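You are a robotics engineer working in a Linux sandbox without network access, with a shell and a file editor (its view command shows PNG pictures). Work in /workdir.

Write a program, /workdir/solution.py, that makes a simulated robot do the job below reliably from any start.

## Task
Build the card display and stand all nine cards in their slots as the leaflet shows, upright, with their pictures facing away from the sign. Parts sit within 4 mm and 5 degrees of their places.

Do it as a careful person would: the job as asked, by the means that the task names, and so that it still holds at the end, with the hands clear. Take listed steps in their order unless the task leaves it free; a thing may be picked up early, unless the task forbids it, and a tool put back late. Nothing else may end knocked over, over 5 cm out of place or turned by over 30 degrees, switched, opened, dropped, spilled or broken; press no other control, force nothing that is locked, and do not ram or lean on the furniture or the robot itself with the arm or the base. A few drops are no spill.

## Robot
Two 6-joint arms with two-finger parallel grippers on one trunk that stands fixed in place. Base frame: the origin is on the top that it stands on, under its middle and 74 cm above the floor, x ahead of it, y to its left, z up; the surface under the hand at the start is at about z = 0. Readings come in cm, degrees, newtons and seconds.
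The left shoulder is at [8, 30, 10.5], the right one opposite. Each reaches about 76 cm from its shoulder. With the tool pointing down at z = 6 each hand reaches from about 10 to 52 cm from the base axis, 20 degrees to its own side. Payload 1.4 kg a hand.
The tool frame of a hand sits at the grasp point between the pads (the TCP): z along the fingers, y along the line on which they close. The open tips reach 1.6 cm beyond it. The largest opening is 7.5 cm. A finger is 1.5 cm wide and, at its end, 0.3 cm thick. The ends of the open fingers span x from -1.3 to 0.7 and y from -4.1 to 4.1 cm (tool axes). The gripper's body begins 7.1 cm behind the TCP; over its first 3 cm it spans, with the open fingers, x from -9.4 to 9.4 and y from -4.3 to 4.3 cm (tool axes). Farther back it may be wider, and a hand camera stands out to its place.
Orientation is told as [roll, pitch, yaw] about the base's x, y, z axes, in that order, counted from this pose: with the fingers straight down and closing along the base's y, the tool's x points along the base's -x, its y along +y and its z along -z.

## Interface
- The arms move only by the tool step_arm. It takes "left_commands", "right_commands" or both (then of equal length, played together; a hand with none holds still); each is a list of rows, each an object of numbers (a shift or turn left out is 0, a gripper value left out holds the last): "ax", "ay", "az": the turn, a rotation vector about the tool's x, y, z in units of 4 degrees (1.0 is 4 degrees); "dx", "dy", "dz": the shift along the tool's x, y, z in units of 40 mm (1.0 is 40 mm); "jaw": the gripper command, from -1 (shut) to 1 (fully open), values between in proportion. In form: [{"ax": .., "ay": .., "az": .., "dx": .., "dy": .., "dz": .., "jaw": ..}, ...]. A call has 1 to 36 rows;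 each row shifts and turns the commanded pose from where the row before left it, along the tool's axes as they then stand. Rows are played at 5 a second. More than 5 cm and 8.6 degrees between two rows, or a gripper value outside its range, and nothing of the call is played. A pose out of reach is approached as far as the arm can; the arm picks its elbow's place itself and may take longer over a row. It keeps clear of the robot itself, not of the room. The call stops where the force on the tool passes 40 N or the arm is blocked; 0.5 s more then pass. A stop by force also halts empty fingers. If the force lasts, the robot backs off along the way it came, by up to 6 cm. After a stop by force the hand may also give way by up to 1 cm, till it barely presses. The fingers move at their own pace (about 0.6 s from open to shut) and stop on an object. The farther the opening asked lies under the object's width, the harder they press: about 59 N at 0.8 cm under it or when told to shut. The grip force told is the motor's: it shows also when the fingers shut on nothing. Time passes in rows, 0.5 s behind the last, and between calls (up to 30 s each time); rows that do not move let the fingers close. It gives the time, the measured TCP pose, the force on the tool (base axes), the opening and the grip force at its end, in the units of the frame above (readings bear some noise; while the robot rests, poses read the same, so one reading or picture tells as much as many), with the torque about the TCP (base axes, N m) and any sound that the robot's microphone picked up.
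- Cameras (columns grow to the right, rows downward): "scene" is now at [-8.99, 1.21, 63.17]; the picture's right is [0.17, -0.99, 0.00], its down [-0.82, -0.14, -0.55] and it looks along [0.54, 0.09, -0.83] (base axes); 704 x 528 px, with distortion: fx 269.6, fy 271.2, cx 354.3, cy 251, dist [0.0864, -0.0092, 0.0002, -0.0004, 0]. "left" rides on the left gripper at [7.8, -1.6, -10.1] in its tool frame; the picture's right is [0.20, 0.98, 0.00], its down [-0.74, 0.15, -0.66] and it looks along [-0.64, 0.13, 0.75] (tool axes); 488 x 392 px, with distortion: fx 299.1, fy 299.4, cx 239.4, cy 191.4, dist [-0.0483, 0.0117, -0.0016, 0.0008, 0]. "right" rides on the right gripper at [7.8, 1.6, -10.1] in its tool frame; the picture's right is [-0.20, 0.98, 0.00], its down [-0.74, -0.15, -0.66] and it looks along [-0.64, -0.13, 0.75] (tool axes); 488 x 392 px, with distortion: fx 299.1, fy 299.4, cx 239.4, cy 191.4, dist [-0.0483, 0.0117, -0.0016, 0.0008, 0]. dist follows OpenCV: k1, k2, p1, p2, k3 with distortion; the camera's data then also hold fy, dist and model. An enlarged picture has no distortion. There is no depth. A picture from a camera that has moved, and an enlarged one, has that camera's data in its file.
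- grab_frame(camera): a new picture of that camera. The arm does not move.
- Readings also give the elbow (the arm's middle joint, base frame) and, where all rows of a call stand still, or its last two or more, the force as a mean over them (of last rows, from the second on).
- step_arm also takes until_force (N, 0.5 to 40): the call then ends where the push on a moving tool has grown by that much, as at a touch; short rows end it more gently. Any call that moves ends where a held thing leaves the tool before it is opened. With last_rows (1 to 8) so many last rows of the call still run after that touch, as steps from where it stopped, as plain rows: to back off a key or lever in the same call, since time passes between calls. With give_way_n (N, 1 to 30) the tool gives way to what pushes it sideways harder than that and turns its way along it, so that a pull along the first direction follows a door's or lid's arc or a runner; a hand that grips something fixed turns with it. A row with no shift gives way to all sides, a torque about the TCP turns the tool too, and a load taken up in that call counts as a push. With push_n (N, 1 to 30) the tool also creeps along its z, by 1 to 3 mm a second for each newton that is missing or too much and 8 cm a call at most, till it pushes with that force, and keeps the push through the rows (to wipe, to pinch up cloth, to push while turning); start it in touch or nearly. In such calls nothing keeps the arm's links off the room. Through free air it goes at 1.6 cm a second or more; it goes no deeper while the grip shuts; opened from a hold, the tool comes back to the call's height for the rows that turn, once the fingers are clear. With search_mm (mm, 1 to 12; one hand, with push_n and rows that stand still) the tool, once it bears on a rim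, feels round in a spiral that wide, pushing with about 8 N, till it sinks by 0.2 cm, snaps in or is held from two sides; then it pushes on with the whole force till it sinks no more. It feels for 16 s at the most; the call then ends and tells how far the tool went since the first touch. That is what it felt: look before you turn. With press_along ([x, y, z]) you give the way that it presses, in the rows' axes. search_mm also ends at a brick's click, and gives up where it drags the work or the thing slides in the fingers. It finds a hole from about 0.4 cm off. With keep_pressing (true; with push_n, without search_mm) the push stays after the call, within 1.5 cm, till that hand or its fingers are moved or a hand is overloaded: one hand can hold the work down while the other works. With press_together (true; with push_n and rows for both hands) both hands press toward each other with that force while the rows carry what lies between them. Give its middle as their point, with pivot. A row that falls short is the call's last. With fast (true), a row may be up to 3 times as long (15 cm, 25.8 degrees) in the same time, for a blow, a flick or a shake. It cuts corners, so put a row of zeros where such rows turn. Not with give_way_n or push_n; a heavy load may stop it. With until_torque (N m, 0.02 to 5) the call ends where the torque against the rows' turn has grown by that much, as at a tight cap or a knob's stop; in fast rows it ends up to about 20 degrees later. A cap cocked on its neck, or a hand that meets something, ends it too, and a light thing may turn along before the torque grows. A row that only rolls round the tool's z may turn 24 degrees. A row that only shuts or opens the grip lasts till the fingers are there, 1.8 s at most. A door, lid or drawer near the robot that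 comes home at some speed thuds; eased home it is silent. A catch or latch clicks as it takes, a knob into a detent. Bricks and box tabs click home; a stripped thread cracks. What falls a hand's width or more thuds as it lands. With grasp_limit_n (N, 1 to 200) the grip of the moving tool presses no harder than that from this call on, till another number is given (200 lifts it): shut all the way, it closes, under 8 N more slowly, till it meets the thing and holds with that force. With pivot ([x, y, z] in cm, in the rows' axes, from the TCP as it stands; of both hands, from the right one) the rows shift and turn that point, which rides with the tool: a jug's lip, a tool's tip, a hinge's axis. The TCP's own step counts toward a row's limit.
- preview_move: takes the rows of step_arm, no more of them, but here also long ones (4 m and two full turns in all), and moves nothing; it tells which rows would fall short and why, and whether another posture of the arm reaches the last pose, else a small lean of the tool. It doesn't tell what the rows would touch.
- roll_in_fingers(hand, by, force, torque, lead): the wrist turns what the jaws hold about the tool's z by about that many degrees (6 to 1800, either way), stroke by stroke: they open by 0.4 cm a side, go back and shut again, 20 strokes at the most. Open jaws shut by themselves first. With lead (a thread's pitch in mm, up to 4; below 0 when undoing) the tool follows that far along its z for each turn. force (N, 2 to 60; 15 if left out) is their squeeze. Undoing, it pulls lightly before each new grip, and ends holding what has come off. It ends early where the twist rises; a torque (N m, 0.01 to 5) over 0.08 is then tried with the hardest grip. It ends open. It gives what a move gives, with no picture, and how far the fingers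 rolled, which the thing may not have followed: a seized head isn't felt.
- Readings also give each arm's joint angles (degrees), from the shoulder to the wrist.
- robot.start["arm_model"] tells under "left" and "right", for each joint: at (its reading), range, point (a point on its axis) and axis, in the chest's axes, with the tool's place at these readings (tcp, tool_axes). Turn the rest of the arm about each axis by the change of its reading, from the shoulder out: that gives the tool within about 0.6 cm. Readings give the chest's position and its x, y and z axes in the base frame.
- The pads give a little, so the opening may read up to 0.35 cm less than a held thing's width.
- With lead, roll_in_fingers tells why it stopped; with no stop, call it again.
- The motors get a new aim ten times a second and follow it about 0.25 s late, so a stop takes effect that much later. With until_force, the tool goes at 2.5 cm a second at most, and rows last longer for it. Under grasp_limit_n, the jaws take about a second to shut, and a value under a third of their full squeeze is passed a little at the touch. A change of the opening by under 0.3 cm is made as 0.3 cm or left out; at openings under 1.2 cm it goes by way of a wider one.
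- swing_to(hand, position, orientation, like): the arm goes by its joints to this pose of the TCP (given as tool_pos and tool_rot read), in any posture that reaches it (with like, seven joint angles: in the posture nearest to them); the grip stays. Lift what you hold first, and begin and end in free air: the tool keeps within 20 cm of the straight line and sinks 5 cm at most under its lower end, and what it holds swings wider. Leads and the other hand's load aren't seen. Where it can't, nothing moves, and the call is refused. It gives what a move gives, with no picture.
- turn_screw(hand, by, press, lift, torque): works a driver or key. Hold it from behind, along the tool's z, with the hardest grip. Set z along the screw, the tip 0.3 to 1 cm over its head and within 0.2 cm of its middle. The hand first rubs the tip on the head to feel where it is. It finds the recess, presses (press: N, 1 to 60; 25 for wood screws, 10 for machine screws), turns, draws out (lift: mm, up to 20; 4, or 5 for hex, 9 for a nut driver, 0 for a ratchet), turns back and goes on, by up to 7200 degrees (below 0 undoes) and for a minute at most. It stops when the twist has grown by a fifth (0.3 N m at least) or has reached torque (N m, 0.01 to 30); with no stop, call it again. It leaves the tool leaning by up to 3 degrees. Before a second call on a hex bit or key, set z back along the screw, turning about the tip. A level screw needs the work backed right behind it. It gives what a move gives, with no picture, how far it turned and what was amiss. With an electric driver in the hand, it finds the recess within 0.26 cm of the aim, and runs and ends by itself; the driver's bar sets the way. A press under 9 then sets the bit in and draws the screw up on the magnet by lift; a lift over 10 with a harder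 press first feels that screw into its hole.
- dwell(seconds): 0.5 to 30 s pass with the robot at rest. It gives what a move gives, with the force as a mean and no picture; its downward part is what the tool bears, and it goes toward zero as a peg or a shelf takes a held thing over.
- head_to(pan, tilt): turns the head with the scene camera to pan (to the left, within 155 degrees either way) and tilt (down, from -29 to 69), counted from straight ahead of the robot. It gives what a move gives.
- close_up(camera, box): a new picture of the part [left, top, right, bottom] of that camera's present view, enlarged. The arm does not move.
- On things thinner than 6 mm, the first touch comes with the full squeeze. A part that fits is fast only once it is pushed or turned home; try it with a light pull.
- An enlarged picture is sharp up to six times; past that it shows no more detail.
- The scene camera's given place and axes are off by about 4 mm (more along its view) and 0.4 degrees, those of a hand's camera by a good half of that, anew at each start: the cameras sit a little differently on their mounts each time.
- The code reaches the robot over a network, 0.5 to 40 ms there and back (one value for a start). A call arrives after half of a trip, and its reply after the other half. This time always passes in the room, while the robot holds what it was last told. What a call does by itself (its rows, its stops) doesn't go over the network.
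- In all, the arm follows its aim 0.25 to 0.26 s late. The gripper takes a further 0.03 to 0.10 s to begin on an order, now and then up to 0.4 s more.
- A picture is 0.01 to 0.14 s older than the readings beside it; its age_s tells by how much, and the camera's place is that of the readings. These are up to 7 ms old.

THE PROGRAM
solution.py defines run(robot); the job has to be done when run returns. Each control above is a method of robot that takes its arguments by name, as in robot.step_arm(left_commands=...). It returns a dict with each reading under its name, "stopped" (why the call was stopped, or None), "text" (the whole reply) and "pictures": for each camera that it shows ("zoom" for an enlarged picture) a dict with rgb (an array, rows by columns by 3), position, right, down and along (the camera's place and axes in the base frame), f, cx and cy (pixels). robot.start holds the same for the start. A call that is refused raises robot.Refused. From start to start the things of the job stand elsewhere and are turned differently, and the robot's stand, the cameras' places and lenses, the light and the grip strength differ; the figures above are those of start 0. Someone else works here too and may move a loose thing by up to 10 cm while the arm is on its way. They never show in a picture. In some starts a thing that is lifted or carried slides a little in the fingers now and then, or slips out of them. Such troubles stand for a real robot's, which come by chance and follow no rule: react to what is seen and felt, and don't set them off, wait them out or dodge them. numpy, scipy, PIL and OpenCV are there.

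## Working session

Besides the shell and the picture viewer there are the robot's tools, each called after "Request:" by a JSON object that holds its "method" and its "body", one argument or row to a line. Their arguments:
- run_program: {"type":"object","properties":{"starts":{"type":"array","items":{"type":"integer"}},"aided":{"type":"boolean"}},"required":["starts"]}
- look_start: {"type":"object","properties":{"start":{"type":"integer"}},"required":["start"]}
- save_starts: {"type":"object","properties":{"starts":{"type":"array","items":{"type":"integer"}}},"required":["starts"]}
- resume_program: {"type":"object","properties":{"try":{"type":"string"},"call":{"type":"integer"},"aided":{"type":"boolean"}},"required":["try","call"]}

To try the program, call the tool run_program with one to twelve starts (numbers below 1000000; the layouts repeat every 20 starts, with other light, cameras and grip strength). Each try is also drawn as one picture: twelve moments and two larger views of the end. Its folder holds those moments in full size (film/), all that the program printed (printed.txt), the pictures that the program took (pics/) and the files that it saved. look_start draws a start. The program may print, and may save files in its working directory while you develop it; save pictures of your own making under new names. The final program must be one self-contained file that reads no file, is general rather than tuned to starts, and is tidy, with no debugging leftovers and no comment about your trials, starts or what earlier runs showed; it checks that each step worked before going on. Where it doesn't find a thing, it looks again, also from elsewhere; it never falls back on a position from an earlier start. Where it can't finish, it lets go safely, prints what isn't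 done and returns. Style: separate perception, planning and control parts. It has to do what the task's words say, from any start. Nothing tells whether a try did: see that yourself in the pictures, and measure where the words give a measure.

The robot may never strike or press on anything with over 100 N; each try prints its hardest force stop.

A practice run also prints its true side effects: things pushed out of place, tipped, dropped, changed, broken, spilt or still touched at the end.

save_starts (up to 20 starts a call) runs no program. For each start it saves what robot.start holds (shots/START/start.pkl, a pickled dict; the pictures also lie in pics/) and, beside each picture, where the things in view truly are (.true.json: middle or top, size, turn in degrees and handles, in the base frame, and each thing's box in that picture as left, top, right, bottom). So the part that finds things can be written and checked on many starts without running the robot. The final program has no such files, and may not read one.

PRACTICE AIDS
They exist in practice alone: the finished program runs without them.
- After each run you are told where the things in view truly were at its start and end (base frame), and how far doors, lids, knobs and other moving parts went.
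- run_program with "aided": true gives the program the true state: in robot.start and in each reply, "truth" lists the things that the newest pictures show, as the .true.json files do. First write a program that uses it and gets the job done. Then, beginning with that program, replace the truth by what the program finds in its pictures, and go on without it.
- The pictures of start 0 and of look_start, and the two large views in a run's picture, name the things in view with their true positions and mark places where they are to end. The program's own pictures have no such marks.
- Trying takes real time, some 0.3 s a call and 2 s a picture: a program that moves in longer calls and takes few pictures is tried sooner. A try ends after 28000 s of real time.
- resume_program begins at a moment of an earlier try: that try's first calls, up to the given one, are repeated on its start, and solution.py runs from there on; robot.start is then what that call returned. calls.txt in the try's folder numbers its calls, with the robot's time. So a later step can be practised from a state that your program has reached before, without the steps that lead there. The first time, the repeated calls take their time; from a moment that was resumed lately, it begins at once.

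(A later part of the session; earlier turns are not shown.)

```bash
cd /workdir; cat src/75_hands.py
```

```text
IN_HAND = np.array([0.7 * DEG, 2.0 * DEG, 0.7 * DEG, 0.25, 0.04, 0.25])   # doubts about a held part, in the tool's axes
SLIDING = np.array([0, 3.5 * DEG, 0, 0.4, 0, 0.4])                        # how it may slide between the pads
GRIP_LEEWAY = np.array([1.5 * DEG, 2 * DEG, 1.5 * DEG, 0.25, 0.15, 0.25])
WALL_LEEWAY = np.array([2 * DEG, 2 * DEG, 1.5 * DEG, 0.4, 0.08, 0.2])
PUSH_DOWN = np.r_[0, 0, 0, -Z]
SOFT_GRIP, FULL_GRIP = 2, 200
PUSH_OPENING, PAST_UPRIGHT = 1.0, 0.12      # a card that is pushed this far past its slot's middle stays up
PUSH_POINTS = np.outer((-0.4, 1.5), Z)      # from where to where along the tool a finger meets the card
GIVE = 25.0         # a pressing arm bends by a cm for so many newtons without its readings showing it


def around(point, size):
    return point + size * np.array(list(itertools.product((-1, 1), repeat=3)))


def grips_something(arm, width):
    """Whether the shut fingers are as far apart as a thing of this width leaves them."""
    return max(width - 0.45, 0.07) < arm.opening < width + 0.25


class Hands:
    """Taking, handing over and putting in; each is checked, and raises Trouble if it did not work."""

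    def __init__(self, bench):
        self.bench, self.world, self.driver = bench, bench.world, bench.driver

    def station(self, part, leg, where, depth):
        return Station(Room(self.world, leg.arm, [part], other_arm=False), part.shape, where, depth, leg.grips())

    def line_to(self, arm, tool, step=0.5):
        """Postures on the straight line from where the tool is to this pose."""
        goal = arm.solve(tool)
        start = arm.true_tool(arm.joints)
        shares = np.linspace(0, 1, 2 + int(np.linalg.norm(tool[:3, 3] - start[:3, 3]) / step))[1:, None]
        moves = pose(start[:3, 3] + shares * (tool - start)[:3, 3], shares * turn_of(tool @ inverse(start)))
        postures = arm.solve(moves @ shifted(start, -start[:3, 3]))
        if not arm.slack(postures).min() > 0:
            raise Trouble(f"the {arm.hand} arm cannot reach")
        return np.vstack([postures, goal])

    def approach(self, arm, thing, grip, way_out, opening, leeway, pause=0.0):
        """Bring the open fingers round a thing: look from a little way off, then go in straight."""
        bench, planned = self.bench, thing.pose() @ grip
        way = straight_way(Room(self.world, arm, other_arm=False), planned, way_out, 4, 9, opening)
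        bench.make_way(arm, way, opening)
        bench.go(arm, way[-1], opening)
        watched = bench.base if thing.parent is bench.base else thing
        bench.matches.pop(watched, None)
        bench.look(arm)
        if bench.matches.get(watched, 1) < SEEN and thing.parent is not bench.other(arm).tool:
            raise Astray(watched)
        observers = [each for each in [bench.other(arm)] if not each.held()]
        bench.measure(lambda: self.world.errors(thing, arm.tool, planned, 0.6 * leeway), self.world.family(thing),
                      [around(planned[:3, 3], 5)], observers, 2)
        tool = thing.pose() @ grip
        say('  approach',arm.hand,thing.name,'way',len(way),'moved',(inverse(planned)@tool)[:3,3],'match',bench.matches.get(thing))  # dbg
        if np.linalg.norm((tool - planned)[:3, 3]) > 2.0:
            raise Trouble(f"the {thing.name} has moved")
        self.driver.glide(arm, self.line_to(arm, shifted(tool, (len(way) - 1) * 0.45 * way_out), 1.0))
        self.driver.glide(arm, self.line_to(arm, shifted(tool, pause * way_out), 0.6))
        if np.linalg.norm(arm.tool.pose()[:3, 3] - tool[:3, 3] - pause * way_out) > 1.0:
            self.withdraw(arm, way_out)
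            raise Trouble(f"something is in the way at the {thing.name}")
        self.driver.settle(arm, shifted(tool, pause * way_out), shifted(tool, pause * way_out), leeway, 6)
        return tool

    def withdraw(self, arm, way_out, least=4.0, most=8.0):
        room = Room(self.world, arm)
        way = straight_way(room, arm.true_tool(arm.joints), way_out, least, most, arm.opening, arm.load())
        self.driver.glide(arm, way)

    def close(self, arm, width):
        self.driver.set_fingers(arm, 0.0, grasp_limit_n=FULL_GRIP)
        say('  closed',arm.opening,'of',width)  # dbg
        return grips_something(arm, width)

    def relax(self, arm):
        """Stop pressing, so that nothing springs when the fingers open."""
        self.driver.play(arm, [arm.joints + self.driver.lead(arm, arm.joints)] * 2)

    def grasp(self, part, leg, tool, way_out):
        """Close the fingers on a part. The pads bring it into their plane; within that it stays as it was."""
        arm = leg.arm
        tool = self.approach(arm, part, inverse(part.pose()) @ tool, way_out, finger_opening(leg.width), GRIP_LEEWAY)
        off = inverse(arm.tool.pose()) @ tool
        if not self.close(arm, leg.width) or arm.opening > leg.width + 0.1:      # missed, or caught askew
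            self.driver.set_fingers(arm, finger_opening(leg.width))
            self.withdraw(arm, way_out)
            raise Astray(part)
        in_plane = pose(off[:3, 3] * (1, 0, 1), turn_of(off) * Y)
        self.world.attach(part, arm.tool, in_plane @ inverse(leg.grip), np.zeros(6))
        self.world.loosen(part, IN_HAND, inverse(part.local))
        part.width = leg.width

    def sees_held(self, arm, least_looseness):
        """Look how the held part sits in the fingers. Tells whether it was seen there."""
        part, bench = arm.held(), self.bench
        if not grips_something(arm, part.width):
            raise Astray(part)
        for looseness in (least_looseness, 2.5 * least_looseness):
            self.world.loosen(part, looseness * SLIDING, inverse(part.local))
            bench.matches.pop(part, None)
            before = part.local  # dbg
            bench.look(arm)
            say('  in hand',part.name,bench.matches.get(part),(part.local@inverse(before))[:3,3],turn_of(part.local@inverse(before))/DEG)  # dbg
            if bench.matches.get(part, 1) > SEEN:
                return True
        return False

    def inspect(self, arm):
        """Make sure how the held part sits in the fingers, if need be with the other hand's camera."""
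        part = arm.held()
        if not self.sees_held(arm, 1.0):
            self.world.loosen(part, SLIPPED, inverse(part.local))
            self.bench.look_at(part, (20, 40))
            say('  other hand',self.bench.matches.get(part))  # dbg
            if self.bench.matches.get(part, 0) < SEEN:
                raise Astray(part)

    def take(self, part, leg):
        arm, depth = leg.arm, part.depth
        station = self.station(part, leg, part.pose(), depth)
        part.homes.append((part.parent, part.local, depth))
        self.grasp(part, leg, station.tools[0], station.exits[0])
        self.withdraw(arm, Z, depth + MOUTH_GAP, 8.0)
        self.inspect(arm)

    def check_grip(self, arm):
        """If the held part has slipped out of the fingers, search for it."""
        part = arm.held()
        if part and not self.close(arm, part.width):
            self.world.detach(part)
            part.known = False
            self.withdraw(arm, Z, 0.0, 6.0)
            self.bench.find_fallen(part)

    def put_down(self, arm):
        """Lay the held part on a free spot of the table."""
        part, posture = arm.held(), resting_posture(self.world, arm, self.bench.random)
        if posture is None:
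            raise Trouble(f"there is no room to put down the {part.name}")
        self.bench.go(arm, posture)
        self.lower(arm, 0.5, 1.0)
        self.world.detach(part)
        self.driver.set_fingers(arm, finger_opening(part.width))
        self.withdraw(arm, -arm.tool.pose()[:3, 2])

    def hand_over(self, giver, leg):
        part, taker, bench = giver.held(), leg.arm, self.bench
        width = part.width
        bench.go(giver, giver.solve(leg.meeting @ inverse(part.local)))
        self.inspect(giver)
        tool = part.pose() @ leg.grip
        self.grasp(part, leg, tool, -tool[:3, 2])
        self.driver.set_fingers(giver, finger_opening(width))
        self.withdraw(giver, -giver.tool.pose()[:3, 2], 5.0, 9.0)
        self.inspect(taker)
        bench.park(giver)

    def put_in(self, arm, place):
        """Line the held part up over its place, lower it in, press it home and let go."""
        part, bench = arm.held(), self.bench
        goal = aim_for(place, bench.base)
        station = self.station(part, Leg.of(arm), goal, place.depth)
        if not np.isfinite(station.merits[0]):
            raise Trouble(f"the {place.name} cannot be reached with this grip")
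        self.world.relabel(part, inverse(station.tools[0] @ part.local) @ goal)
        part.homes.append((bench.base, inverse(bench.base.pose()) @ goal, place.depth))
        over = place.depth + MOUTH_GAP
        way = straight_way(Room(self.world, arm, other_arm=False), self.tool_over(arm, place, over), Z, 0, 3,
                           part.width, arm.load())
        bench.make_way(arm, way)
        bench.go(arm, way[-1])
        bench.matches.pop(bench.base, None)
        self.inspect(arm)
        if bench.matches.get(bench.base, 1) < SEEN:
            bench.confirm(bench.base)
        try:
            self.feel_in(arm, place)
        except Trouble:
            self.withdraw(arm, Z, place.depth + 1, place.depth + 4)
            raise
        self.let_go(arm, place, station.exits[0])

    def let_go(self, arm, place, way_out):
        """Leave the held part in its place. The grip is eased and opens by stages, so that the part gets no flick."""
        part, base = arm.held(), self.bench.base
        if part is self.bench.sign:
            self.centre(arm, place)
        self.driver.set_fingers(arm, 0.0, grasp_limit_n=SOFT_GRIP)
        say('  let go',*off_of(self,part,place))  # dbg
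        place.part, part.depth = part, place.depth
        self.world.attach(part, base, inverse(base.pose()) @ aim_for(place, base), SEATED)
        for opening in (part.width + 0.2, part.width + 0.5, finger_opening(part.width)):
            self.driver.set_fingers(arm, opening)
        self.withdraw(arm, way_out)

    def centre(self, arm, place):
        """Bring the held sign right over the sockets; posts that are left leaning may stay so."""
        base = self.bench.base
        for support in place.supports:
            self.world.attach(support.part, base, support.local, SEATED)
        tool = self.tool_over(arm, place, self.heights(arm.held(), place).mean())
        self.driver.settle(arm, tool, aim_for(place, base), 0.6 * place.tolerances, 6)

    def reseat(self, part, leg, place, where):
        """Grip a part that sits badly in its place, as if it stood at this pose; press it home and let go."""
        arm = leg.arm
        station = self.station(part, leg, where, place.depth)
        self.grasp(part, leg, station.tools[0], station.exits[0])
        self.world.relabel(part, inverse(station.tools[0] @ inverse(leg.grip)) @ where)
        place.part = None
        if self.press_home(arm, place):
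            return self.let_go(arm, place, station.exits[0])
        self.withdraw(arm, Z, place.depth + 1, place.depth + 4)

    def straighten(self, card, leg, place):
        """Push the top of a leaning card with one finger, slowly, until the card stands upright on its own edge."""
        arm, driver, seat = leg.arm, self.driver, aim_for(place, self.bench.base)
        start, end = push_stroke(card, seat)
        way_in, way_out = (self.station(card, leg, where, place.depth).exits[0] for where in (start, end))
        grip = inverse(card.pose()) @ start @ leg.grip
        self.approach(arm, card, grip, way_in, finger_opening(leg.width), GRIP_LEEWAY)
        driver.set_fingers(arm, PUSH_OPENING, grasp_limit_n=SOFT_GRIP)
        seat, way = aim_for(place, self.bench.base), -np.sign((inverse(seat) @ start)[1, 3]) * Y
        goal = PAST_UPRIGHT + (arm.opening - CARD_THICKNESS) / 2
        aim = goal - 0.3 - (transform(leg.grip, PUSH_POINTS) @ way).max()
        driver.glide(arm, self.line_to(arm, seat @ pose(aim * way) @ leg.grip, 0.15))
        for _ in range(8):
            left = goal - (transform(inverse(seat) @ arm.tool.pose(), PUSH_POINTS) @ way).max()
            say('   push',way[1],'left %.2f aim %.2f z %.2f'%(left,aim-goal,(inverse(seat)@arm.tool.pose()@inverse(leg.grip))[2,3]),arm.opening)  # dbg
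            if left < 0:
                break
            aim += np.clip(left + 0.04, 0.08, 0.15)
            driver.glide(arm, arm.solve(seat @ pose(aim * way) @ leg.grip)[None])
        self.world.attach(card, self.bench.base, inverse(self.bench.base.pose()) @ seat, SEATED)
        driver.set_fingers(arm, PUSH_OPENING + 0.6)
        driver.glide(arm, self.line_to(arm, seat @ pose(0.15 * way) @ leg.grip, 0.15))
        driver.set_fingers(arm, finger_opening(leg.width))
        self.withdraw(arm, way_out)

    def tool_over(self, arm, place, height, aside=np.zeros(3)):
        return aim_for(place, self.bench.base) @ flat_poses(aside, height) @ inverse(arm.held().local)

    def aside(self, arm, place, read):
        """The held part's x, y and yaw from its place when the tool's pose reads so."""
        return flat_row(inverse(aim_for(place, self.bench.base)) @ arm.true_tool(arm.posture(read)) @ arm.held().local)

    def heights(self, part, place):
        """How far each end of a part is above its seat."""
        return transform(inverse(aim_for(place, self.bench.base)) @ part.pose(), place.ends)[:, 2]

    def measure_against(self, arm, place, tolerances, fresh=False):
        """Look until it is known to within these tolerances how the held part stands to its place."""
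        part, bench = arm.held(), self.bench
        mouth = aim_for(place, bench.base) @ pose(place.depth * Z)
        supports = [support.part if support else bench.base for support in place.supports]

        def errors():
            return np.vstack([self.world.errors(part, bench.base, mouth, tolerances)[:3]]
                             + [self.world.errors(part, support, mouth @ pose(end), tolerances)[3:] / np.sqrt(2)
                                for end, support in zip(place.ends, supports)])

        ends = transform(mouth, place.ends)
        details = [np.vstack([around(end, 2.5) for end in ends] + [around(mouth[:3, 3] + 5 * Z, 2.5)])]
        details += [around(end, 3.0) for end in ends if np.linalg.norm(place.ends[0]) > 5]
        bench.measure(errors, [part] + self.world.family(bench.base), details, [bench.other(arm)], fresh=fresh)

    def feel_in(self, arm, place):
        """Set the part down on its mouth, here and there, until it goes in."""
        over, misses, drift = place.depth + MOUTH_GAP, [], np.zeros(3)
        for attempt in range(12):
            self.driver.glide(arm, self.line_to(arm, self.tool_over(arm, place, over), 0.4))
            if attempt % 3 == 0:
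                if attempt:
                    self.sees_held(arm, 0.5)
                    self.world.loosen(self.bench.base, 0.1 * NUDGED)
                self.measure_against(arm, place, 0.3 * place.tolerances, fresh=attempt > 0)
            aim = next_aim([self.aside(arm, place, read)[:2] for read in misses], place.tolerances[3:5])
            mouth = aim_for(place, self.bench.base) @ pose(place.depth * Z)
            tool = self.tool_over(arm, place, over, np.r_[aim, 0] - drift)
            self.driver.settle(arm, tool, mouth, 0.45 * place.tolerances)
            start = self.aside(arm, place, arm.read)
            say('  lined up',place.name,attempt,'aim',aim,*off_of(self,arm.held(),place))  # dbg
            if not self.sink(arm, place, 4.0):
                drift += (self.aside(arm, place, arm.read) - start - drift) / min(attempt + 1.3, 2.5)
                misses.append(arm.read)
            elif self.press_home(arm, place):
                return
            self.relax(arm)
        raise Trouble(f"the {place.name} does not go in")

    def lower(self, arm, way, force):
        """Straight down by this much, and then press with this force."""
        tools = shifted(arm.true_tool(arm.joints), np.outer(np.linspace(0, way, 2 + int(way / 0.2))[1:], -Z))
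        postures = arm.solve(tools)
        self.driver.glide(arm, np.vstack([postures, postures[-1:]]), force * PUSH_DOWN)

    def sink(self, arm, place, force):
        """Lower the part bit by bit while it follows, pressing with this force at most. Tells whether it went in."""
        part, way, push = arm.held(), MOUTH_GAP + 0.15, 0.0
        for _ in range(14):
            before = self.heights(part, place).mean()
            self.lower(arm, way, push)
            height = self.heights(part, place).mean()
            say('   sink',push,*off_of(self,part,place),self.heights(part,place))  # dbg
            if before - height > 0.15 + push / GIVE:
                way, push = np.clip(height + 0.2, 0.3, 0.6), 0.0
            elif not push:
                way, push = 0.1, force
            else:
                break
        return self.heights(part, place).max() < place.depth - place.grab

    def press_home(self, arm, place):
        """Press the part down, ever harder until a picture shows that it is home or that it has missed its place."""
        part = arm.held()
        for force in (0.0, 10.0, 18.0):
            if force:
                self.sink(arm, place, force)
            self.relax(arm)
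            self.world.loosen(self.bench.base, 0.05 * NUDGED)
            self.sees_held(arm, 0.3)
            self.measure_against(arm, place, np.array([1, 1, 1, 1, 1, 0.12]))
            heights = self.heights(part, place)
            say('   seen',*off_of(self,part,place),heights)  # dbg
            if heights.min() < 0.18 and heights.mean() < 0.27:
                return True
            if heights.max() > place.depth - 0.3:
                break
        return False

    def rake(self, arm, part, way, lies):
        """Swing a shelf closer with the fingertips behind it, and see where it has gone."""
        start = part.local  # dbg
        tool = self.approach(arm, part, inverse(part.pose()) @ way[0], Z, 0.0, GRIP_LEEWAY)
        way = tool @ inverse(way[0]) @ way
        self.driver.glide(arm, arm.solve(np.concatenate([way, way[-3:-2]])), PUSH_DOWN)
        self.withdraw(arm, Z, 3.0)
        part.local = lies[-1]
        self.bench.confirm(part, lies[:-3:5], spread(0, 3.0, 0.8, 0))
        say('  raked',flat_row(start)/[1,1,DEG],flat_row(part.local)/[1,1,DEG],flat_row(lies[-1])/[1,1,DEG])  # dbg

    def push_leaflet(self, arm, way, pushed):
        """Push the leaflet with the fingertips to this pose, and see where it has gone."""
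        bench, driver = self.bench, self.driver
        way_in = straight_way(Room(self.world, arm, other_arm=False), way[0], Z, 4, 9, 0.0)
        bench.make_way(arm, way_in, 0.0)
        bench.go(arm, way_in[-1], 0.0)
        driver.glide(arm, way_in[::-1])
        bench.leaflet.homes.append((None, bench.leaflet.local, 0.0))
        bench.leaflet.local = pushed
        driver.drag(arm, way, np.eye(4))
        driver.glide(arm, arm.solve(way[-3:3:-1]))
        self.withdraw(arm, Z)
        bench.measure_leaflet()

    def slide_base(self, arm, grip, way):
        """Pinch a wall of the base and drag it along the way, pressing as hard as its friction asks."""
        base, driver = self.bench.base, self.driver
        tool = self.approach(arm, base, grip, Z, WALL_OPENING, WALL_LEEWAY, WALL_DEPTH + 0.4)
        self.lower(arm, WALL_DEPTH + 0.4, 0.0)
        say('  wall',(inverse(tool)@arm.tool.pose())[:3,3])  # dbg
        if (arm.tool.pose() - tool)[2, 3] < 0.4 and self.close(arm, WALL_WIDTH):
            grip = inverse(base.pose()) @ arm.tool.pose()
            self.bench.make_way(arm, arm.solve(way @ grip), WALL_OPENING)
            driver.drag(arm, np.concatenate([way, way[-1:]]) @ grip, inverse(grip))
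            self.relax(arm)
            self.relax(arm)
            base.local = flat_poses(flat_row(arm.tool.pose() @ inverse(grip)))
            self.world.doubt(base, spread(0.03, 3.0, 0.7, 0.03))
            for tray in self.bench.fixtures[1:3]:
                if footprint_gaps(way, base.shape, [tray]).min() < 2.0:
                    self.world.loosen(tray, spread(0, 1.5, 0.5, 0))
        driver.set_fingers(arm, WALL_OPENING)
        self.withdraw(arm, Z)
```

```bash
cd /workdir; sed -n 185,256p runs/069_start172/calls.txt | cut -c1-170
```

```text
185 336.3 s step_arm
186 337.4 s step_arm
187 338.6 s step_arm
188 339.7 s step_arm
189 340.6 s step_arm
190 341.5 s step_arm
191 346.1 s step_arm
192 346.1 s grab_frame
193 353.0 s step_arm
194 353.7 s swing_to
195 361.9 s step_arm
196 369.0 s step_arm
197 369.0 s grab_frame
198 375.1 s step_arm
199 375.1 s grab_frame
200 377.6 s step_arm
201 384.1 s step_arm
202 384.1 s close_up
203 384.8 s close_up
204 386.0 s step_arm
205 387.1 s step_arm
206 388.3 s step_arm
207 389.4 s step_arm
208 390.7 s step_arm
209 392.0 s step_arm
210 393.4 s step_arm
211 394.7 s step_arm
212 395.8 s step_arm
213 396.7 s step_arm
214 397.6 s step_arm
215 397.6 s grab_frame
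216 399.0 s step_arm
217 400.4 s step_arm
218 401.3 s step_arm
219 402.2 s step_arm
220 406.3 s step_arm
221 407.0 s swing_to
222 407.8 s swing_to
223 411.5 s step_arm
224 411.5 s grab_frame
225 416.8 s step_arm
226 416.8 s grab_frame
227 417.6 s swing_to
228 418.4 s swing_to
229 423.3 s step_arm
230 423.4 s grab_frame
231 424.2 s swing_to
232 425.0 s swing_to
233 427.7 s step_arm
234 427.7 s grab_frame
235 428.6 s swing_to
236 429.3 s swing_to
237 431.9 s step_arm
238 431.9 s grab_frame
239 432.8 s swing_to
240 433.5 s swing_to
241 436.9 s step_arm
242 436.9 s grab_frame
243 437.7 s swing_to
244 438.4 s swing_to
245 441.4 s step_arm
246 441.4 s grab_frame
247 442.3 s swing_to
248 443.0 s swing_to
249 449.9 s step_arm
250 449.9 s grab_frame
251 456.2 s step_arm
252 456.9 s swing_to
253 462.6 s step_arm
254 463.4 s swing_to
```

```bash
cd /workdir; cat src/60_control.py; cat > solution.py <<'EOF'
def run(robot):
    print(robot.start.get("stopped")); print(robot.start["text"][:1800])
    robot.grab_frame(camera="left"); robot.grab_frame(camera="right"); robot.grab_frame(camera="scene")
EOF
```

```text
# ======================================================================================
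# Control
# ======================================================================================

STIFFNESS = np.array([80, 80, 80, 10, 10, 10]) * DEG           # N m for each degree that a joint is held back
STICTION = np.array([0.3, 0.7, 0.45, 0.5, 0.45, 0.42])         # how far a command leads when a joint breaks away
JOINT_LAG = np.array([0.155, 0.5, 0.33, 0.22, 0.235, 0.21])    # how far friction holds a moving joint back
JOINT_SCATTER = np.array([0.1, 0.2, 0.15, 0.17, 0.17, 0.17])   # how exactly a joint can be set
JOINT_SETS = np.array(list(itertools.product((0, 1), repeat=6)), bool)
ROW_SHIFT, ROW_TURN, MOST_ROWS = 4.0, 4 * DEG, 36
NO_WRENCH = np.zeros(6)


class Trouble(Exception):
    """A step did not work."""


class Stopped(Trouble):
    """The robot ended a move early."""


class Astray(Trouble):
    """A thing is not where it was thought to be."""

    def __init__(self, thing):
        super().__init__(f"the {thing.name} is not where it should be")
        self.thing = thing


class Sag:
    """Learns how far an arm's joints come to rest from their commands, friction aside."""

    def __init__(self):
        self.samples, self.weights = np.zeros((0, 3, 6)), np.zeros((0, 6))

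    def kinship(self, postures):
        squares = np.sum((postures[..., None, :] - self.samples[:, 0]) ** 2, -1)
        return 0.1 * np.exp(-squares / 10000) + 0.01 * np.exp(-squares / 200)

    def note(self, posture, miss, moved):
        self.samples = np.concatenate([self.samples[-150:], [[posture, miss, np.where(moved, 0.2, 3.0) ** 2]]])
        postures, misses, variances = self.samples.transpose(1, 0, 2)
        kinship = self.kinship(postures)
        self.weights = np.transpose([np.linalg.solve(kinship + np.diag(variance), miss)
                                     for variance, miss in zip(variances.T, misses.T)])

    def at(self, postures):
        return self.kinship(postures) @ self.weights


class Driver:
    """Sends the arms through postures, and keeps the world's model up with the readings."""

    def __init__(self, robot, world):
        self.robot, self.world = robot, world
        self.commands = {arm: arm.read for arm in world.arms.values()}
        self.sags = {arm: Sag() for arm in world.arms.values()}
        self.habits = {arm: np.eye(4) for arm in world.arms.values()}      # what else it takes to arrive, hereabouts

    def call(self, control, **arguments):
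        try:
            return getattr(self.robot, control)(**arguments)
        except self.robot.Refused as refusal:
            raise Trouble(f"{control} was refused: {refusal}") from refusal

    def note(self, reply):
        for hand, arm in self.world.arms.items():
            arm.moved_to(read_pose(reply[hand + "_tool_pos"], reply[hand + "_tool_rot"]))
            arm.opening = max(reply[hand + "_width"], 0.0)
        return reply

    def wait(self, seconds):
        self.note(self.call("dwell", seconds=seconds))

    def picture(self, arm, box=None):
        """A picture, taken when the arm is at rest where it was last read."""
        for _ in range(4):
            if box is None:
                picture = self.call("grab_frame", camera=arm.hand)["pictures"][arm.hand]
            else:
                picture = self.call("close_up", camera=arm.hand, box=box)["pictures"]["zoom"]
            shift, turn = size_of(inverse(arm.read @ arm.given_camera) @ camera_pose(picture))
            if shift < 0.35 and turn < 0.4 * DEG:
                break
            say('!! not at rest',shift,turn/DEG)  # dbg
            self.wait(1.0)
        return picture

    def lead(self, arm, postures, wrench=NO_WRENCH):
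        """How far commands have to lead for the tool to bear its load, and to press with this torque and force."""
        wrench, part = np.broadcast_to(wrench, np.shape(postures)), arm.held()
        if part:
            lever = arm.chain.tool(postures)[..., :3, :3] @ transform(part.local, part.shape.middle[None])[0] / 100
            wrench = wrench + part.shape.weight * np.concatenate([np.cross(lever, Z), 0 * lever + Z], -1)
        torques = np.einsum("...ij,...i->...j", arm.chain.rates(postures), wrench * [1, 1, 1, 0.01, 0.01, 0.01]) / DEG
        return self.sags[arm].at(postures) + torques / STIFFNESS

    def play(self, arm, commands, opening=None, **options):
        """One row for each of these joint commands, or more where a step is too long for a row."""
        chain = arm.chain
        path = [chain.solve(self.commands[arm])]
        for command in np.clip(chain.solve(arm.reading(np.array(commands)) @ self.habits[arm]), chain.low, chain.high):
            shift, turn = size_of(inverse(chain.tool(path[-1])) @ chain.tool(command))
            length = max(shift / 4.6, turn / (8.2 * DEG))
            path += list(line(path[-1], command, 2 if length < 1 else 3 + int(length))[1:])
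        for first in range(1, len(path), MOST_ROWS):
            self.send(arm, chain.tool(np.array(path[first:first + MOST_ROWS])), opening, **options)

    def send(self, arm, tools, opening, **options):
        steps = inverse(np.concatenate([[self.commands[arm]], tools[:-1]])) @ tools
        rows = [dict(zip(("dx", "dy", "dz", "ax", "ay", "az"), map(float, row)))
                for row in np.c_[steps[:, :3, 3] / ROW_SHIFT, turn_of(steps) / ROW_TURN]]
        if opening is not None:
            rows[0]["jaw"] = float(np.clip(2 * opening / OPEN - 1, -1, 1))
        reply = self.note(self.call("step_arm", **{arm.hand + "_commands": rows}, **options))
        reason = reply["stopped"] or ("a row was out of reach" if "out of reach" in reply["text"] else None)
        if reason: say('!! stopped',arm.joints,[l for l in reply['text'].split('\n') if 'out of reach' in l])  # dbg
        self.commands[arm] = arm.read if reason else tools[-1]
        if reason:
            raise Stopped(f"the {arm.hand} arm was stopped: {reason}")

    def anchor(self, arm):
        """In free air: name the pose outright, so that the rows that follow start from a known command."""
        tool = arm.read
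        try:
            self.note(self.call("swing_to", hand=arm.hand, position=tool[:3, 3].tolist(),
                                orientation=pose_angles(tool).tolist()))
        except Trouble as trouble:
            say('!! anchor',trouble)  # dbg
            return
        self.commands[arm] = tool

    def set_fingers(self, arm, opening, **options):
        self.send(arm, self.commands[arm][None], opening, **options)

    def glide(self, arm, postures, wrench=NO_WRENCH, opening=None):
        """Through postures that lie close together, one a row, leading each joint by its friction."""
        postures = np.asarray(postures)
        heading = np.clip(np.diff(np.vstack([arm.joints, postures]), axis=0) / 0.08, -1, 1)
        self.play(arm, postures + self.lead(arm, postures, wrench) + JOINT_LAG * heading, opening)

    def follow(self, arm, way, speed=1.0, opening=None):
        """Through free air along straight joint moves, slowing down at each corner."""
        postures, self.habits[arm] = [arm.joints], np.eye(4)
        for corner in way:
            start = postures[-1]
            tools = arm.chain.tool(line(start, corner, 21))
            shifts, turns = size_of(inverse(tools[:-1]) @ tools[1:])
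            pace = max(shifts.max() / 3.0, turns.max() / (5.3 * DEG))
            share = np.linspace(0, 1, 3 + int(20 * pace / speed))[1:, None]
            postures += list(start + (corner - start) * share * share * (3 - 2 * share))
        postures, last_leg = np.array(postures[1:] + 2 * postures[-1:]), postures[-1] - start
        heading = np.clip(np.diff(np.vstack([arm.joints, postures]), axis=0) / 0.08, -1, 1)
        heading[-3:] = np.clip(last_leg, -1, 1)
        self.play(arm, postures + self.lead(arm, postures) + JOINT_LAG * heading, opening)
        miss = postures[-1] - arm.joints
        shift, turn = size_of(inverse(arm.chain.tool(arm.joints)) @ arm.chain.tool(postures[-1]))
        if shift > 1.8 or turn > 3.5 * DEG:
            say('!! miss',miss,arm.joints,shift,turn/DEG)  # dbg
            raise Stopped(f"the {arm.hand} arm did not arrive")
        sag = self.sags[arm]
        sag.note(arm.joints, sag.at(arm.joints) + np.clip(miss, -0.7, 0.7), np.abs(last_leg) > 2.0)
        self.make_up_for(arm, miss, 0.0)

    def make_up_for(self, arm, miss, share):
        """Add a miss to the commands from now on, but only this share of what friction may account for."""
        by_friction = np.clip(miss, -0.6, 0.6)
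        here, there = arm.chain.tool(arm.joints + np.outer((0, 1), share * by_friction + 0.8 * (miss - by_friction)))
        self.habits[arm] = self.habits[arm] @ inverse(here) @ there

    def drag(self, arm, tools, middle):
        """Move something over the table through these tool poses, pressing ever harder while its middle lags."""
        wrench, opening = np.array([0, 0, 0, 0, 0, 1.0]), arm.opening
        for goal in tools:
            for _ in range(5):
                self.glide(arm, [arm.solve(goal)], wrench)
                tool, rates = arm.tool.pose(), arm.chain.rates(arm.joints)[2:5]
                lag = np.r_[turn_of(goal @ inverse(tool))[2], (goal - tool)[:2, 3]]
                wrench[2:5] += 0.7 * np.linalg.solve(rates / STIFFNESS @ rates.T * (1, 0.01, 0.01) / DEG, lag)
                wrench[2:5] /= max(1.0, abs(wrench[2]) / 1.8, np.linalg.norm(wrench[3:5]) / 16)
                off = np.linalg.norm(((goal - tool) @ middle)[:2, 3]) + 12 * abs(lag[0])
                say('   drag',flat_row(tool@middle)/[1,1,DEG],flat_row(goal@middle)/[1,1,DEG],wrench[2:5],'z %.2f'%(tool-goal)[2,3],arm.opening)  # dbg
                if off < 1.0:
                    break
            if off > 3.0 or arm.opening < opening - 0.9:
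                return

    def settle(self, arm, tool, frame, tolerances, tries=10):
        """Nudge the joints until a frame that rides with the tool is as near its goal as the tolerances ask."""
        goal = arm.solve(tool)
        to_frame = adjoint(inverse(shifted(frame, -tool[:3, 3])))
        rates = to_frame @ arm.chain.rates(goal) / tolerances[:, None]
        for _ in range(tries):
            miss = rates @ (goal - arm.joints)
            if miss @ miss < 1:
                return True
            steps = [np.linalg.solve((rates * chosen).T @ (rates * chosen) + np.eye(6), (rates * chosen).T @ miss)
                     for chosen in JOINT_SETS[1:]]
            costs = [np.sum((miss - rates @ step) ** 2) + 0.5 * np.sum((rates * chosen * JOINT_SCATTER) ** 2)
                     for step, chosen in zip(steps, JOINT_SETS[1:])]
            step, chosen = steps[np.argmin(costs)], JOINT_SETS[1 + np.argmin(costs)]
            target = arm.joints + step
            rest = target + self.lead(arm, target)
            self.play(arm, [rest + 1.3 * STICTION * np.sign(step) * chosen, rest, rest])
            self.make_up_for(arm, target - arm.joints, 0.3)
        return False
```

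Request:
{"method": "resume_program", "body": {
  "try": "069_start172",
  "call": 220
}}

```text
start 172: the program ran to its end; ended at 406 s after 3 calls; force stops 0; side effects: none; picture: runs/070_start172/film.png
truly, at the start (base frame, cm): display base middle [46.7, -8.4, 2.5], turned 138.0 degrees; stepped side middle [23.1, 22.0, 6.2], turned 137.0 degrees; sign post middle [11.2, 8.7, 10.5], turned 137.0 degrees; stepped side middle [20.1, 24.8, 6.2], turned 137.0 degrees; sign post middle [11.3, 15.0, 10.5], turned 137.0 degrees; display sign middle [62.1, -22.9, 2.8], turned -136.0 degrees; card shelf middle [75.5, -36.7, 1.3], turned -136.0 degrees; red tree card middle [25.5, 15.0, 5.0], turned 137.0 degrees; blue star card middle [30.1, 7.0, 5.0], turned 137.0 degrees; yellow bauble card middle [18.1, 7.1, 5.0], turned 137.0 degrees; card shelf middle [70.9, -32.0, 1.3], turned -136.0 degrees; green heart card middle [37.5, 14.9, 5.0], turned 137.0 degrees; pink snowman card middle [29.2, 18.9, 5.0], turned 137.0 degrees; card shelf middle [66.3, -27.2, 1.3], turned -136.0 degrees; orange gift card middle [26.4, 3.0, 5.0], turned 137.0 degrees; teal snowflake card middle [21.8, 11.0, 5.0], turned 137.0 degrees
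truly, at the end (base frame, cm): display base middle [40.0, -13.8, 2.5], turned 54.0 degrees; stepped side middle [48.4, -5.1, 6.3], turned 54.0 degrees; sign post middle [11.2, 8.7, 10.5], turned 137.0 degrees; stepped side middle [20.1, 24.8, 6.2], turned 137.0 degrees; sign post middle [11.3, 15.0, 10.5], turned 137.0 degrees; display sign middle [62.1, -22.9, 2.8], turned -136.0 degrees; card shelf middle [75.5, -36.7, 1.3], turned -136.0 degrees; red tree card middle [25.5, 15.0, 5.0], turned 137.0 degrees; blue star card middle [30.1, 7.0, 5.0], turned 137.0 degrees; yellow bauble card middle [18.1, 7.1, 5.0], turned 137.0 degrees; card shelf middle [70.9, -32.0, 1.3], turned -136.0 degrees; green heart card middle [37.5, 14.9, 5.0], turned 137.0 degrees; pink snowman card middle [29.2, 18.9, 5.0], turned 137.0 degrees; purple wreath card middle [33.8, 10.9, 5.0], turned 137.0 degrees; card shelf middle [66.3, -27.2, 1.3], turned -136.0 degrees; orange gift card middle [26.4, 3.0, 5.0], turned 137.0 degrees
None
clock: 406.3
left_tool_pos: [46.1, 6.3, 8.0]
left_tool_rot: [-70.8, 9.5, -3.0]
left_contact_force: [-2.2, 0.5, 0.8]
left_torque: [0.0, -0.01, 0.01]
left_width: 2.9
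left_grasp_force: 0.0
left_joint angles: [10.2, 48.0, 0.0, 74.8, 46.1, 19.3, 21.8]
left_elbow: [27.29, 26.21, 28.2]
right_tool_pos: [41.2, 0.65, 16.15]
right_tool_rot: [-4.1, 36.6, 143.1]
right_contact_force: [-0.9, -2.7, -1.3]
right_torque: [0.01, 0.04, 0.03]
right_width: 2.88
right_grasp_force: 0.0
right_joint angles: [57.8, 41.4, 0.0, 53.4, 83.6, 126.7, -87.2]
right_elbow: [16.4, -13.49, 30.31]
right hand out of reach, approached as far as the arm can: row 18 (row 18: the arm would meet the other arm; short by 0.3 cm and 0.0 degrees)
right joints allow a turn about the tool's z of: [0.0, -30.0]
chest position: [-0.0, -0.01, 10.5]
chest axes: [[1.0, 0.0, 0.0], [0.0, 1.0, 0.0], [0.0, 0.0, 1.0]]
```

```bash
cd /workdir/dev; cp ../solution_069_final.py ../solution.py; cat x_common.py; echo ------; cat x_a.py; echo ------; cat x_c.py; cat ed.py; cat build.py
```

```text
import pickle, time, os, sys
np.set_printoptions(precision=2, suppress=True, linewidth=220)
_log=open('log.txt','w',buffering=1) if os.path.basename(os.path.dirname(os.getcwd()))=='runs' else sys.stdout
def say(*a): print(*a,file=_log)
def overlay(world,view,things=None,s=1.5):
    im=cv2.resize(np.clip(view.rgb[:,:,::-1],0,255).astype(np.uint8),None,fx=s,fy=s,interpolation=cv2.INTER_CUBIC)
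    things=things or world.things()
    if not things: return im
    sm=Samples(world,view,things,4.0)
    if len(sm.rows)==0: return im
    off,st=sm.candidates(2.0);f=(st*(np.abs(off)<1)).max(1)
    for p,k,w in zip(sm.pixels,f,sm.weight):
        cv2.circle(im,tuple(np.rint(((p+.5)*s-.5)*8).astype(int)),6,(0,255,0) if k>.4 else (0,255,255) if k>.2 else (255,0,255) if w>.4 else (255,160,0),-1,cv2.LINE_AA,3)
    return im
def state_of(b):
    w=b.world
    return dict(frames=[(f.name,w.frames.index(f.parent) if f.parent else None,f.local.copy(),f.known) for f in w.frames],cov=w.covariance.copy(),depths=[f.depth for f in w.frames],widths=[f.width for f in w.frames],homes=[[(p and w.frames.index(p),l,d) for p,l,d in f.homes] for f in w.frames],places=[w.frames.index(p.part) if p.part else None for p in b.job.places] if hasattr(b,'job') else [],sags={h:(b.driver.sags[a].samples,b.driver.sags[a].weights) for h,a in w.arms.items()},
                arms={h:(a.read.copy(),a.opening,a.balance.copy(),b.driver.commands[a].copy(),a.given_camera) for h,a in w.arms.items()})
def set_state(b,s):
    w=b.world
    for f,(n,p,l,k) in zip(w.frames,s['frames']): f.name,f.parent,f.local,f.known=n,(None if p is None else w.frames[p]),l,k
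    w.covariance=s['cov'].copy()
    for f,d in zip(w.frames,s.get('depths',[])): f.depth=d
    for f,d in zip(w.frames,s.get('widths',[])): f.width=d
    for f,d in zip(w.frames,s.get('homes',[])):
        f.homes=[(h[0] and w.frames[h[0]],*h[1:]) if len(h)==3 else (None,*h) if not h[1] else (lambda p:(p,inverse(p.pose())@h[0],h[1]))(b.white_tray if h[0][1,3]>1 else b.base) for h in d]
    if hasattr(b,'job'):
        for p,k in zip(b.job.places,s.get('places',[])): p.part=None if k is None else w.frames[k]
    for h,v in s.get('sags',{}).items(): g=b.driver.sags[w.arms[h]]; g.samples,g.weights=v
    for h,a in w.arms.items(): a.read,a.opening,a.balance,b.driver.commands[a],a.given_camera=s['arms'][h]
class Counted:
    def __init__(s,robot): s._r,s.n,s.start,s.Refused=robot,0,robot.start,robot.Refused
    def __getattr__(s,name):
        def call(**k):
            r=getattr(s._r,name)(**k); s.n+=1; return r
        return call
_look=Bench.look
def look(self,arm,*a,**k):
    os.makedirs('looks',exist_ok=True)
    pic=self.driver.picture; keep={}
    def picture(*a,**k):
        p=pic(*a,**k); keep['p']=p; keep['s']=state_of(self); return p
    self.driver.picture=picture
    r=_look(self,arm,*a,**k); self.driver.picture=pic
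    n=self.driver.robot.n
    p=dict(keep['p']); p['rgb']=cv2.imencode('.png',p['rgb'])[1]
    s1=state_of(self); s1['cov']=None; keep['s']['cov']=keep['s']['cov'].astype(np.float32)
    pickle.dump((arm.hand,keep['s'],s1,p),open('looks/%03d.pkl'%n,'wb'))
    say('  [%d] look'%n,arm.hand,'z%.1f'%(r[0].focal[0]/arm.lens.focal[0]),' '.join('%s %d/%.2f%s'%(g.name,f.total,f.overall,'' if f.good else 'X') for g,f in r[1].items() if f.total>5))
    return r
Bench.look=look
def checkpoint(b,name):
    b.driver.set_fingers(b.right,None)
    pickle.dump((b.driver.robot.n,state_of(b)),open('cp_%s.pkl'%name,'wb')); say('checkpoint',name,b.driver.robot.n)
def begin(robot,resume=None):
    robot=Counted(robot)
    if resume:
        run,name=resume
        robot.start=pickle.load(open(f'/workdir/runs/{run}/start.pkl','rb'))
    pickle.dump(robot.start,open('start.pkl','wb'))
    b=Bench(robot); b.job=Job(b)
    if resume:
        robot.n,s=pickle.load(open(f'/workdir/runs/{run}/cp_{name}.pkl','rb')); set_state(b,s)
    return b
def report(b):
    say([(g.name,g.local[:2,3],round(yaw_of(g.local)/DEG,1)) for g in b.fixtures])
    for a in b.world.arms.values(): say(a.hand,a.zeros.local,a.mount.local[:3,3]-a.chain.foot,turn_of(a.mount.local)/DEG,(inverse(a.given_camera)@a.camera.local)[:3,3],np.sqrt(np.diag(b.world.covariance))[a.camera.unknowns][3:])
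def off_of(h,part,place):
    o=inverse(aim_for(place,h.bench.base))@part.pose(); return o[:3,3],np.round(turn_of(o)/DEG,1)
def which(robot,pattern):
    """(run, checkpoint) whose saved readings match robot.start."""
    import glob
    q=np.r_[robot.start['right_tool_pos'],robot.start['left_tool_pos']]; best=(1e9,None)
    for f in glob.glob('/workdir/runs/%s/cp_*.pkl'%pattern):
        run=f.split('/')[-2]; s=pickle.load(open(f,'rb'))[1]
        if s['arms']['left'][0].shape!=(4,4): continue
        e=np.abs(q-np.concatenate([s['arms'][h][0][:3,3] for h in ('right','left')])).max()-1e-5*int(run[:3])
        best=min(best,(e,(run,os.path.basename(f)[3:-4])))
    say('resume',best); return best[1]
def _after(cls,name):
    f=getattr(cls,name)
    def g(self,*a,**k):
        say('>',name,'t=%.0f'%time.process_time()); r=f(self,*a,**k); b=self.bench
        if isinstance(b.driver.robot,Counted): checkpoint(b,'%s%d'%(name,b.driver.robot.n+1))
        return r
    setattr(cls,name,g)
for _c,_n in ((Hands,'take'),(Hands,'hand_over'),(Job,'fill'),(Job,'mend'),(Job,'set_base'),(Job,'get_to_know')): _after(_c,_n)
_play=Driver.play; PLAYS=[]
def play(self,arm,commands,*a,**k):
    q0,c0=arm.joints.copy(),self.commands[arm].copy()
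    try: return _play(self,arm,commands,*a,**k)
    finally:
        if isinstance(self.robot,Counted):
            h=arm.held(); f=sys._getframe(1)
            pickle.dump(dict(n=self.robot.n,hand=arm.hand,by=f.f_code.co_name+'<'+f.f_back.f_code.co_name,q0=q0,c0=c0,q=arm.joints.copy(),c=np.array(commands)[-8:],held=h and h.name,sag=self.sags[arm].at(arm.joints),lead=self.lead(arm,arm.joints),force=LAST.get(arm.hand+'_contact_force'),torque=LAST.get(arm.hand+'_torque'),ja=LAST.get(arm.hand+'_joint angles'),text=LAST.get('text')),open('plays.pkl','ab'))
Driver.play=play
_note=Driver.note; LAST={}
def note(self,reply): LAST.update({k:v for k,v in reply.items() if k!='pictures'}); return _note(self,reply)
Driver.note=note
------


def judge(b,j):
    """aided runs only: the true offsets at the end"""
    r=b.driver.robot; seen={}
    def take(reply):
        t=reply.get('truth',[]); t=t.get('things',[]) if isinstance(t,dict) else t
        for x in t: seen[(x['name'],tuple(x['centre']))]=x
    take(r.grab_frame(camera='scene'))
    for place in (j.places[-1],j.places[-2],j.places[0]):
        if place.part:
            try: b.look_at(place.part,(16,24))
            except Trouble: pass
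            for arm in b.world.arms.values(): take(r.close_up(camera=arm.hand,box=Sight(arm,transform(place.part.pose(),place.part.shape.skin)).box or [100,80,380,300]))
    base=[x for x in seen.values() if x['name']=='display base'][-1]
    yaw=yaw_of(b.base.pose())
    if abs(yaw/DEG-base['yaw'])>0.8: yaw=base['yaw']*DEG
    B=pose((*base['centre'][:2],0),yaw*Z); out=[]
    for p in j.places:
        key=p.kind.split()[0]; mid={'side':5.7,'shelf':.8,'post':10,'sign':2.25}.get(p.kind,4.25)
        c=[x for x in seen.values() if key in x['name'].split()[0 if 'card' in p.kind else -1]]
        if not c: out.append(p.name+' ?'); continue
        offs=[transform(inverse(B@p.local@pose(mid*Z)),np.array([x['centre']]))[0] for x in c]; k=int(np.argmin(np.linalg.norm(offs,axis=1)))
        dy=(c[k]['yaw']-yaw/DEG+180)%360-180; dy=0 if p.kind=='post' else (dy+90)%180-90 if p.kind=='shelf' else dy
        say('truth',p.name,offs[k],'yaw %.0f'%dy,'tilt',c[k]['tilt'])
        if np.linalg.norm(offs[k])>0.3 or abs(dy)>3 or c[k]['tilt']>3: out.append('%s %.2f/%d/%.0f'%(p.name,np.linalg.norm(offs[k]),c[k]['tilt'],dy))
    print('truth:',out)


def run(robot):
    import traceback
    aided='truth' in robot.start
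    b=begin(robot,which(robot,'[0-9]*') if robot.start['clock']>0 else None); j=b.job
    try:
        if b.base.known: j.get_to_know=lambda:None
        if any(p.part for p in j.places): j.set_base=lambda:None
        j.prepare(); j.build(); j.review()
    except Exception: say(traceback.format_exc()); print(traceback.format_exc()[-300:])
    j.finish()
    u=j.undone(); say('cpu',time.process_time(),'undone',u); print('undone',len(u),u[:1])
    if aided:
        try: judge(b,j)
        except Exception: print(traceback.format_exc()[-300:])
        j.finish()
------


def run(robot):
    import traceback
    b=begin(robot); j=b.job
    rnd=np.random.default_rng(int(abs(robot.start['right_tool_pos'][0])*1000)+int(time.time()))
    follow=b.driver.follow; done=[]
    def dropping(a,way,*r,**k):
        part=a.held()
        if part and part.name in ('shelf','sign') and part not in done:
            done.append(part); pts=np.vstack([joint_line(p,q,1.0) for p,q in zip([a.joints]+list(way),way)])
            f=rnd.uniform(0.05,0.8); sub=pts[:int(len(pts)*f)+1:4][1:]
            if len(sub): follow(a,sub,0.7)
            say('DROP',part.name,'%.2f'%f,(part.pose()@pose(part.shape.middle))[:3,3],part.pose()[2,:3])
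            b.driver.set_fingers(a,part.width+1.0); b.driver.wait(1.0); b.driver.set_fingers(a,0.0)
            raise Stopped('dropped '+part.name)
        return follow(a,way,*r,**k)
    b.driver.follow=dropping
    try:
        j.prepare()
        for step in j.steps[:6]: j.complete(step,may_lean=True)
    except Exception: say(traceback.format_exc()); print(traceback.format_exc()[-60:])
    j.finish()
    print(len(done),'drops',[p.name for p in j.places[:8] if not p.part or j.fault(p)>1])
import glob
def sub(name,a,b,n=1):
    f=glob.glob('/workdir/src/%s*'%name)[0] if name[0].isdigit() else name
    s=open(f).read(); assert a in s,(f,a); open(f,'w').write(s.replace(a,b) if n==0 else s.replace(a,b,n))
def between(name,a,b,new):
    """replace from the start of a up to (not including) b; b=None -> end of file"""
    f=glob.glob('/workdir/src/%s*'%name)[0] if name[0].isdigit() else name
    s=open(f).read(); i=s.index(a); j=len(s) if b is None else s.index(b,i+1); open(f,'w').write(s[:i]+new+s[j:])
import glob,sys,re
final=sys.argv[1:2]==['final']
files=sorted(glob.glob('/workdir/src/[0-9]*.py'))+([] if final else ['/workdir/dev/'+f for f in sys.argv[1:]])
text=''.join(open(f).read() for f in files)
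if final: text=''.join(l for l in text.splitlines(True) if not l.rstrip().endswith('# dbg'))
open('/workdir/solution.py','w').write(text)
compile(text,'solution.py','exec')
```

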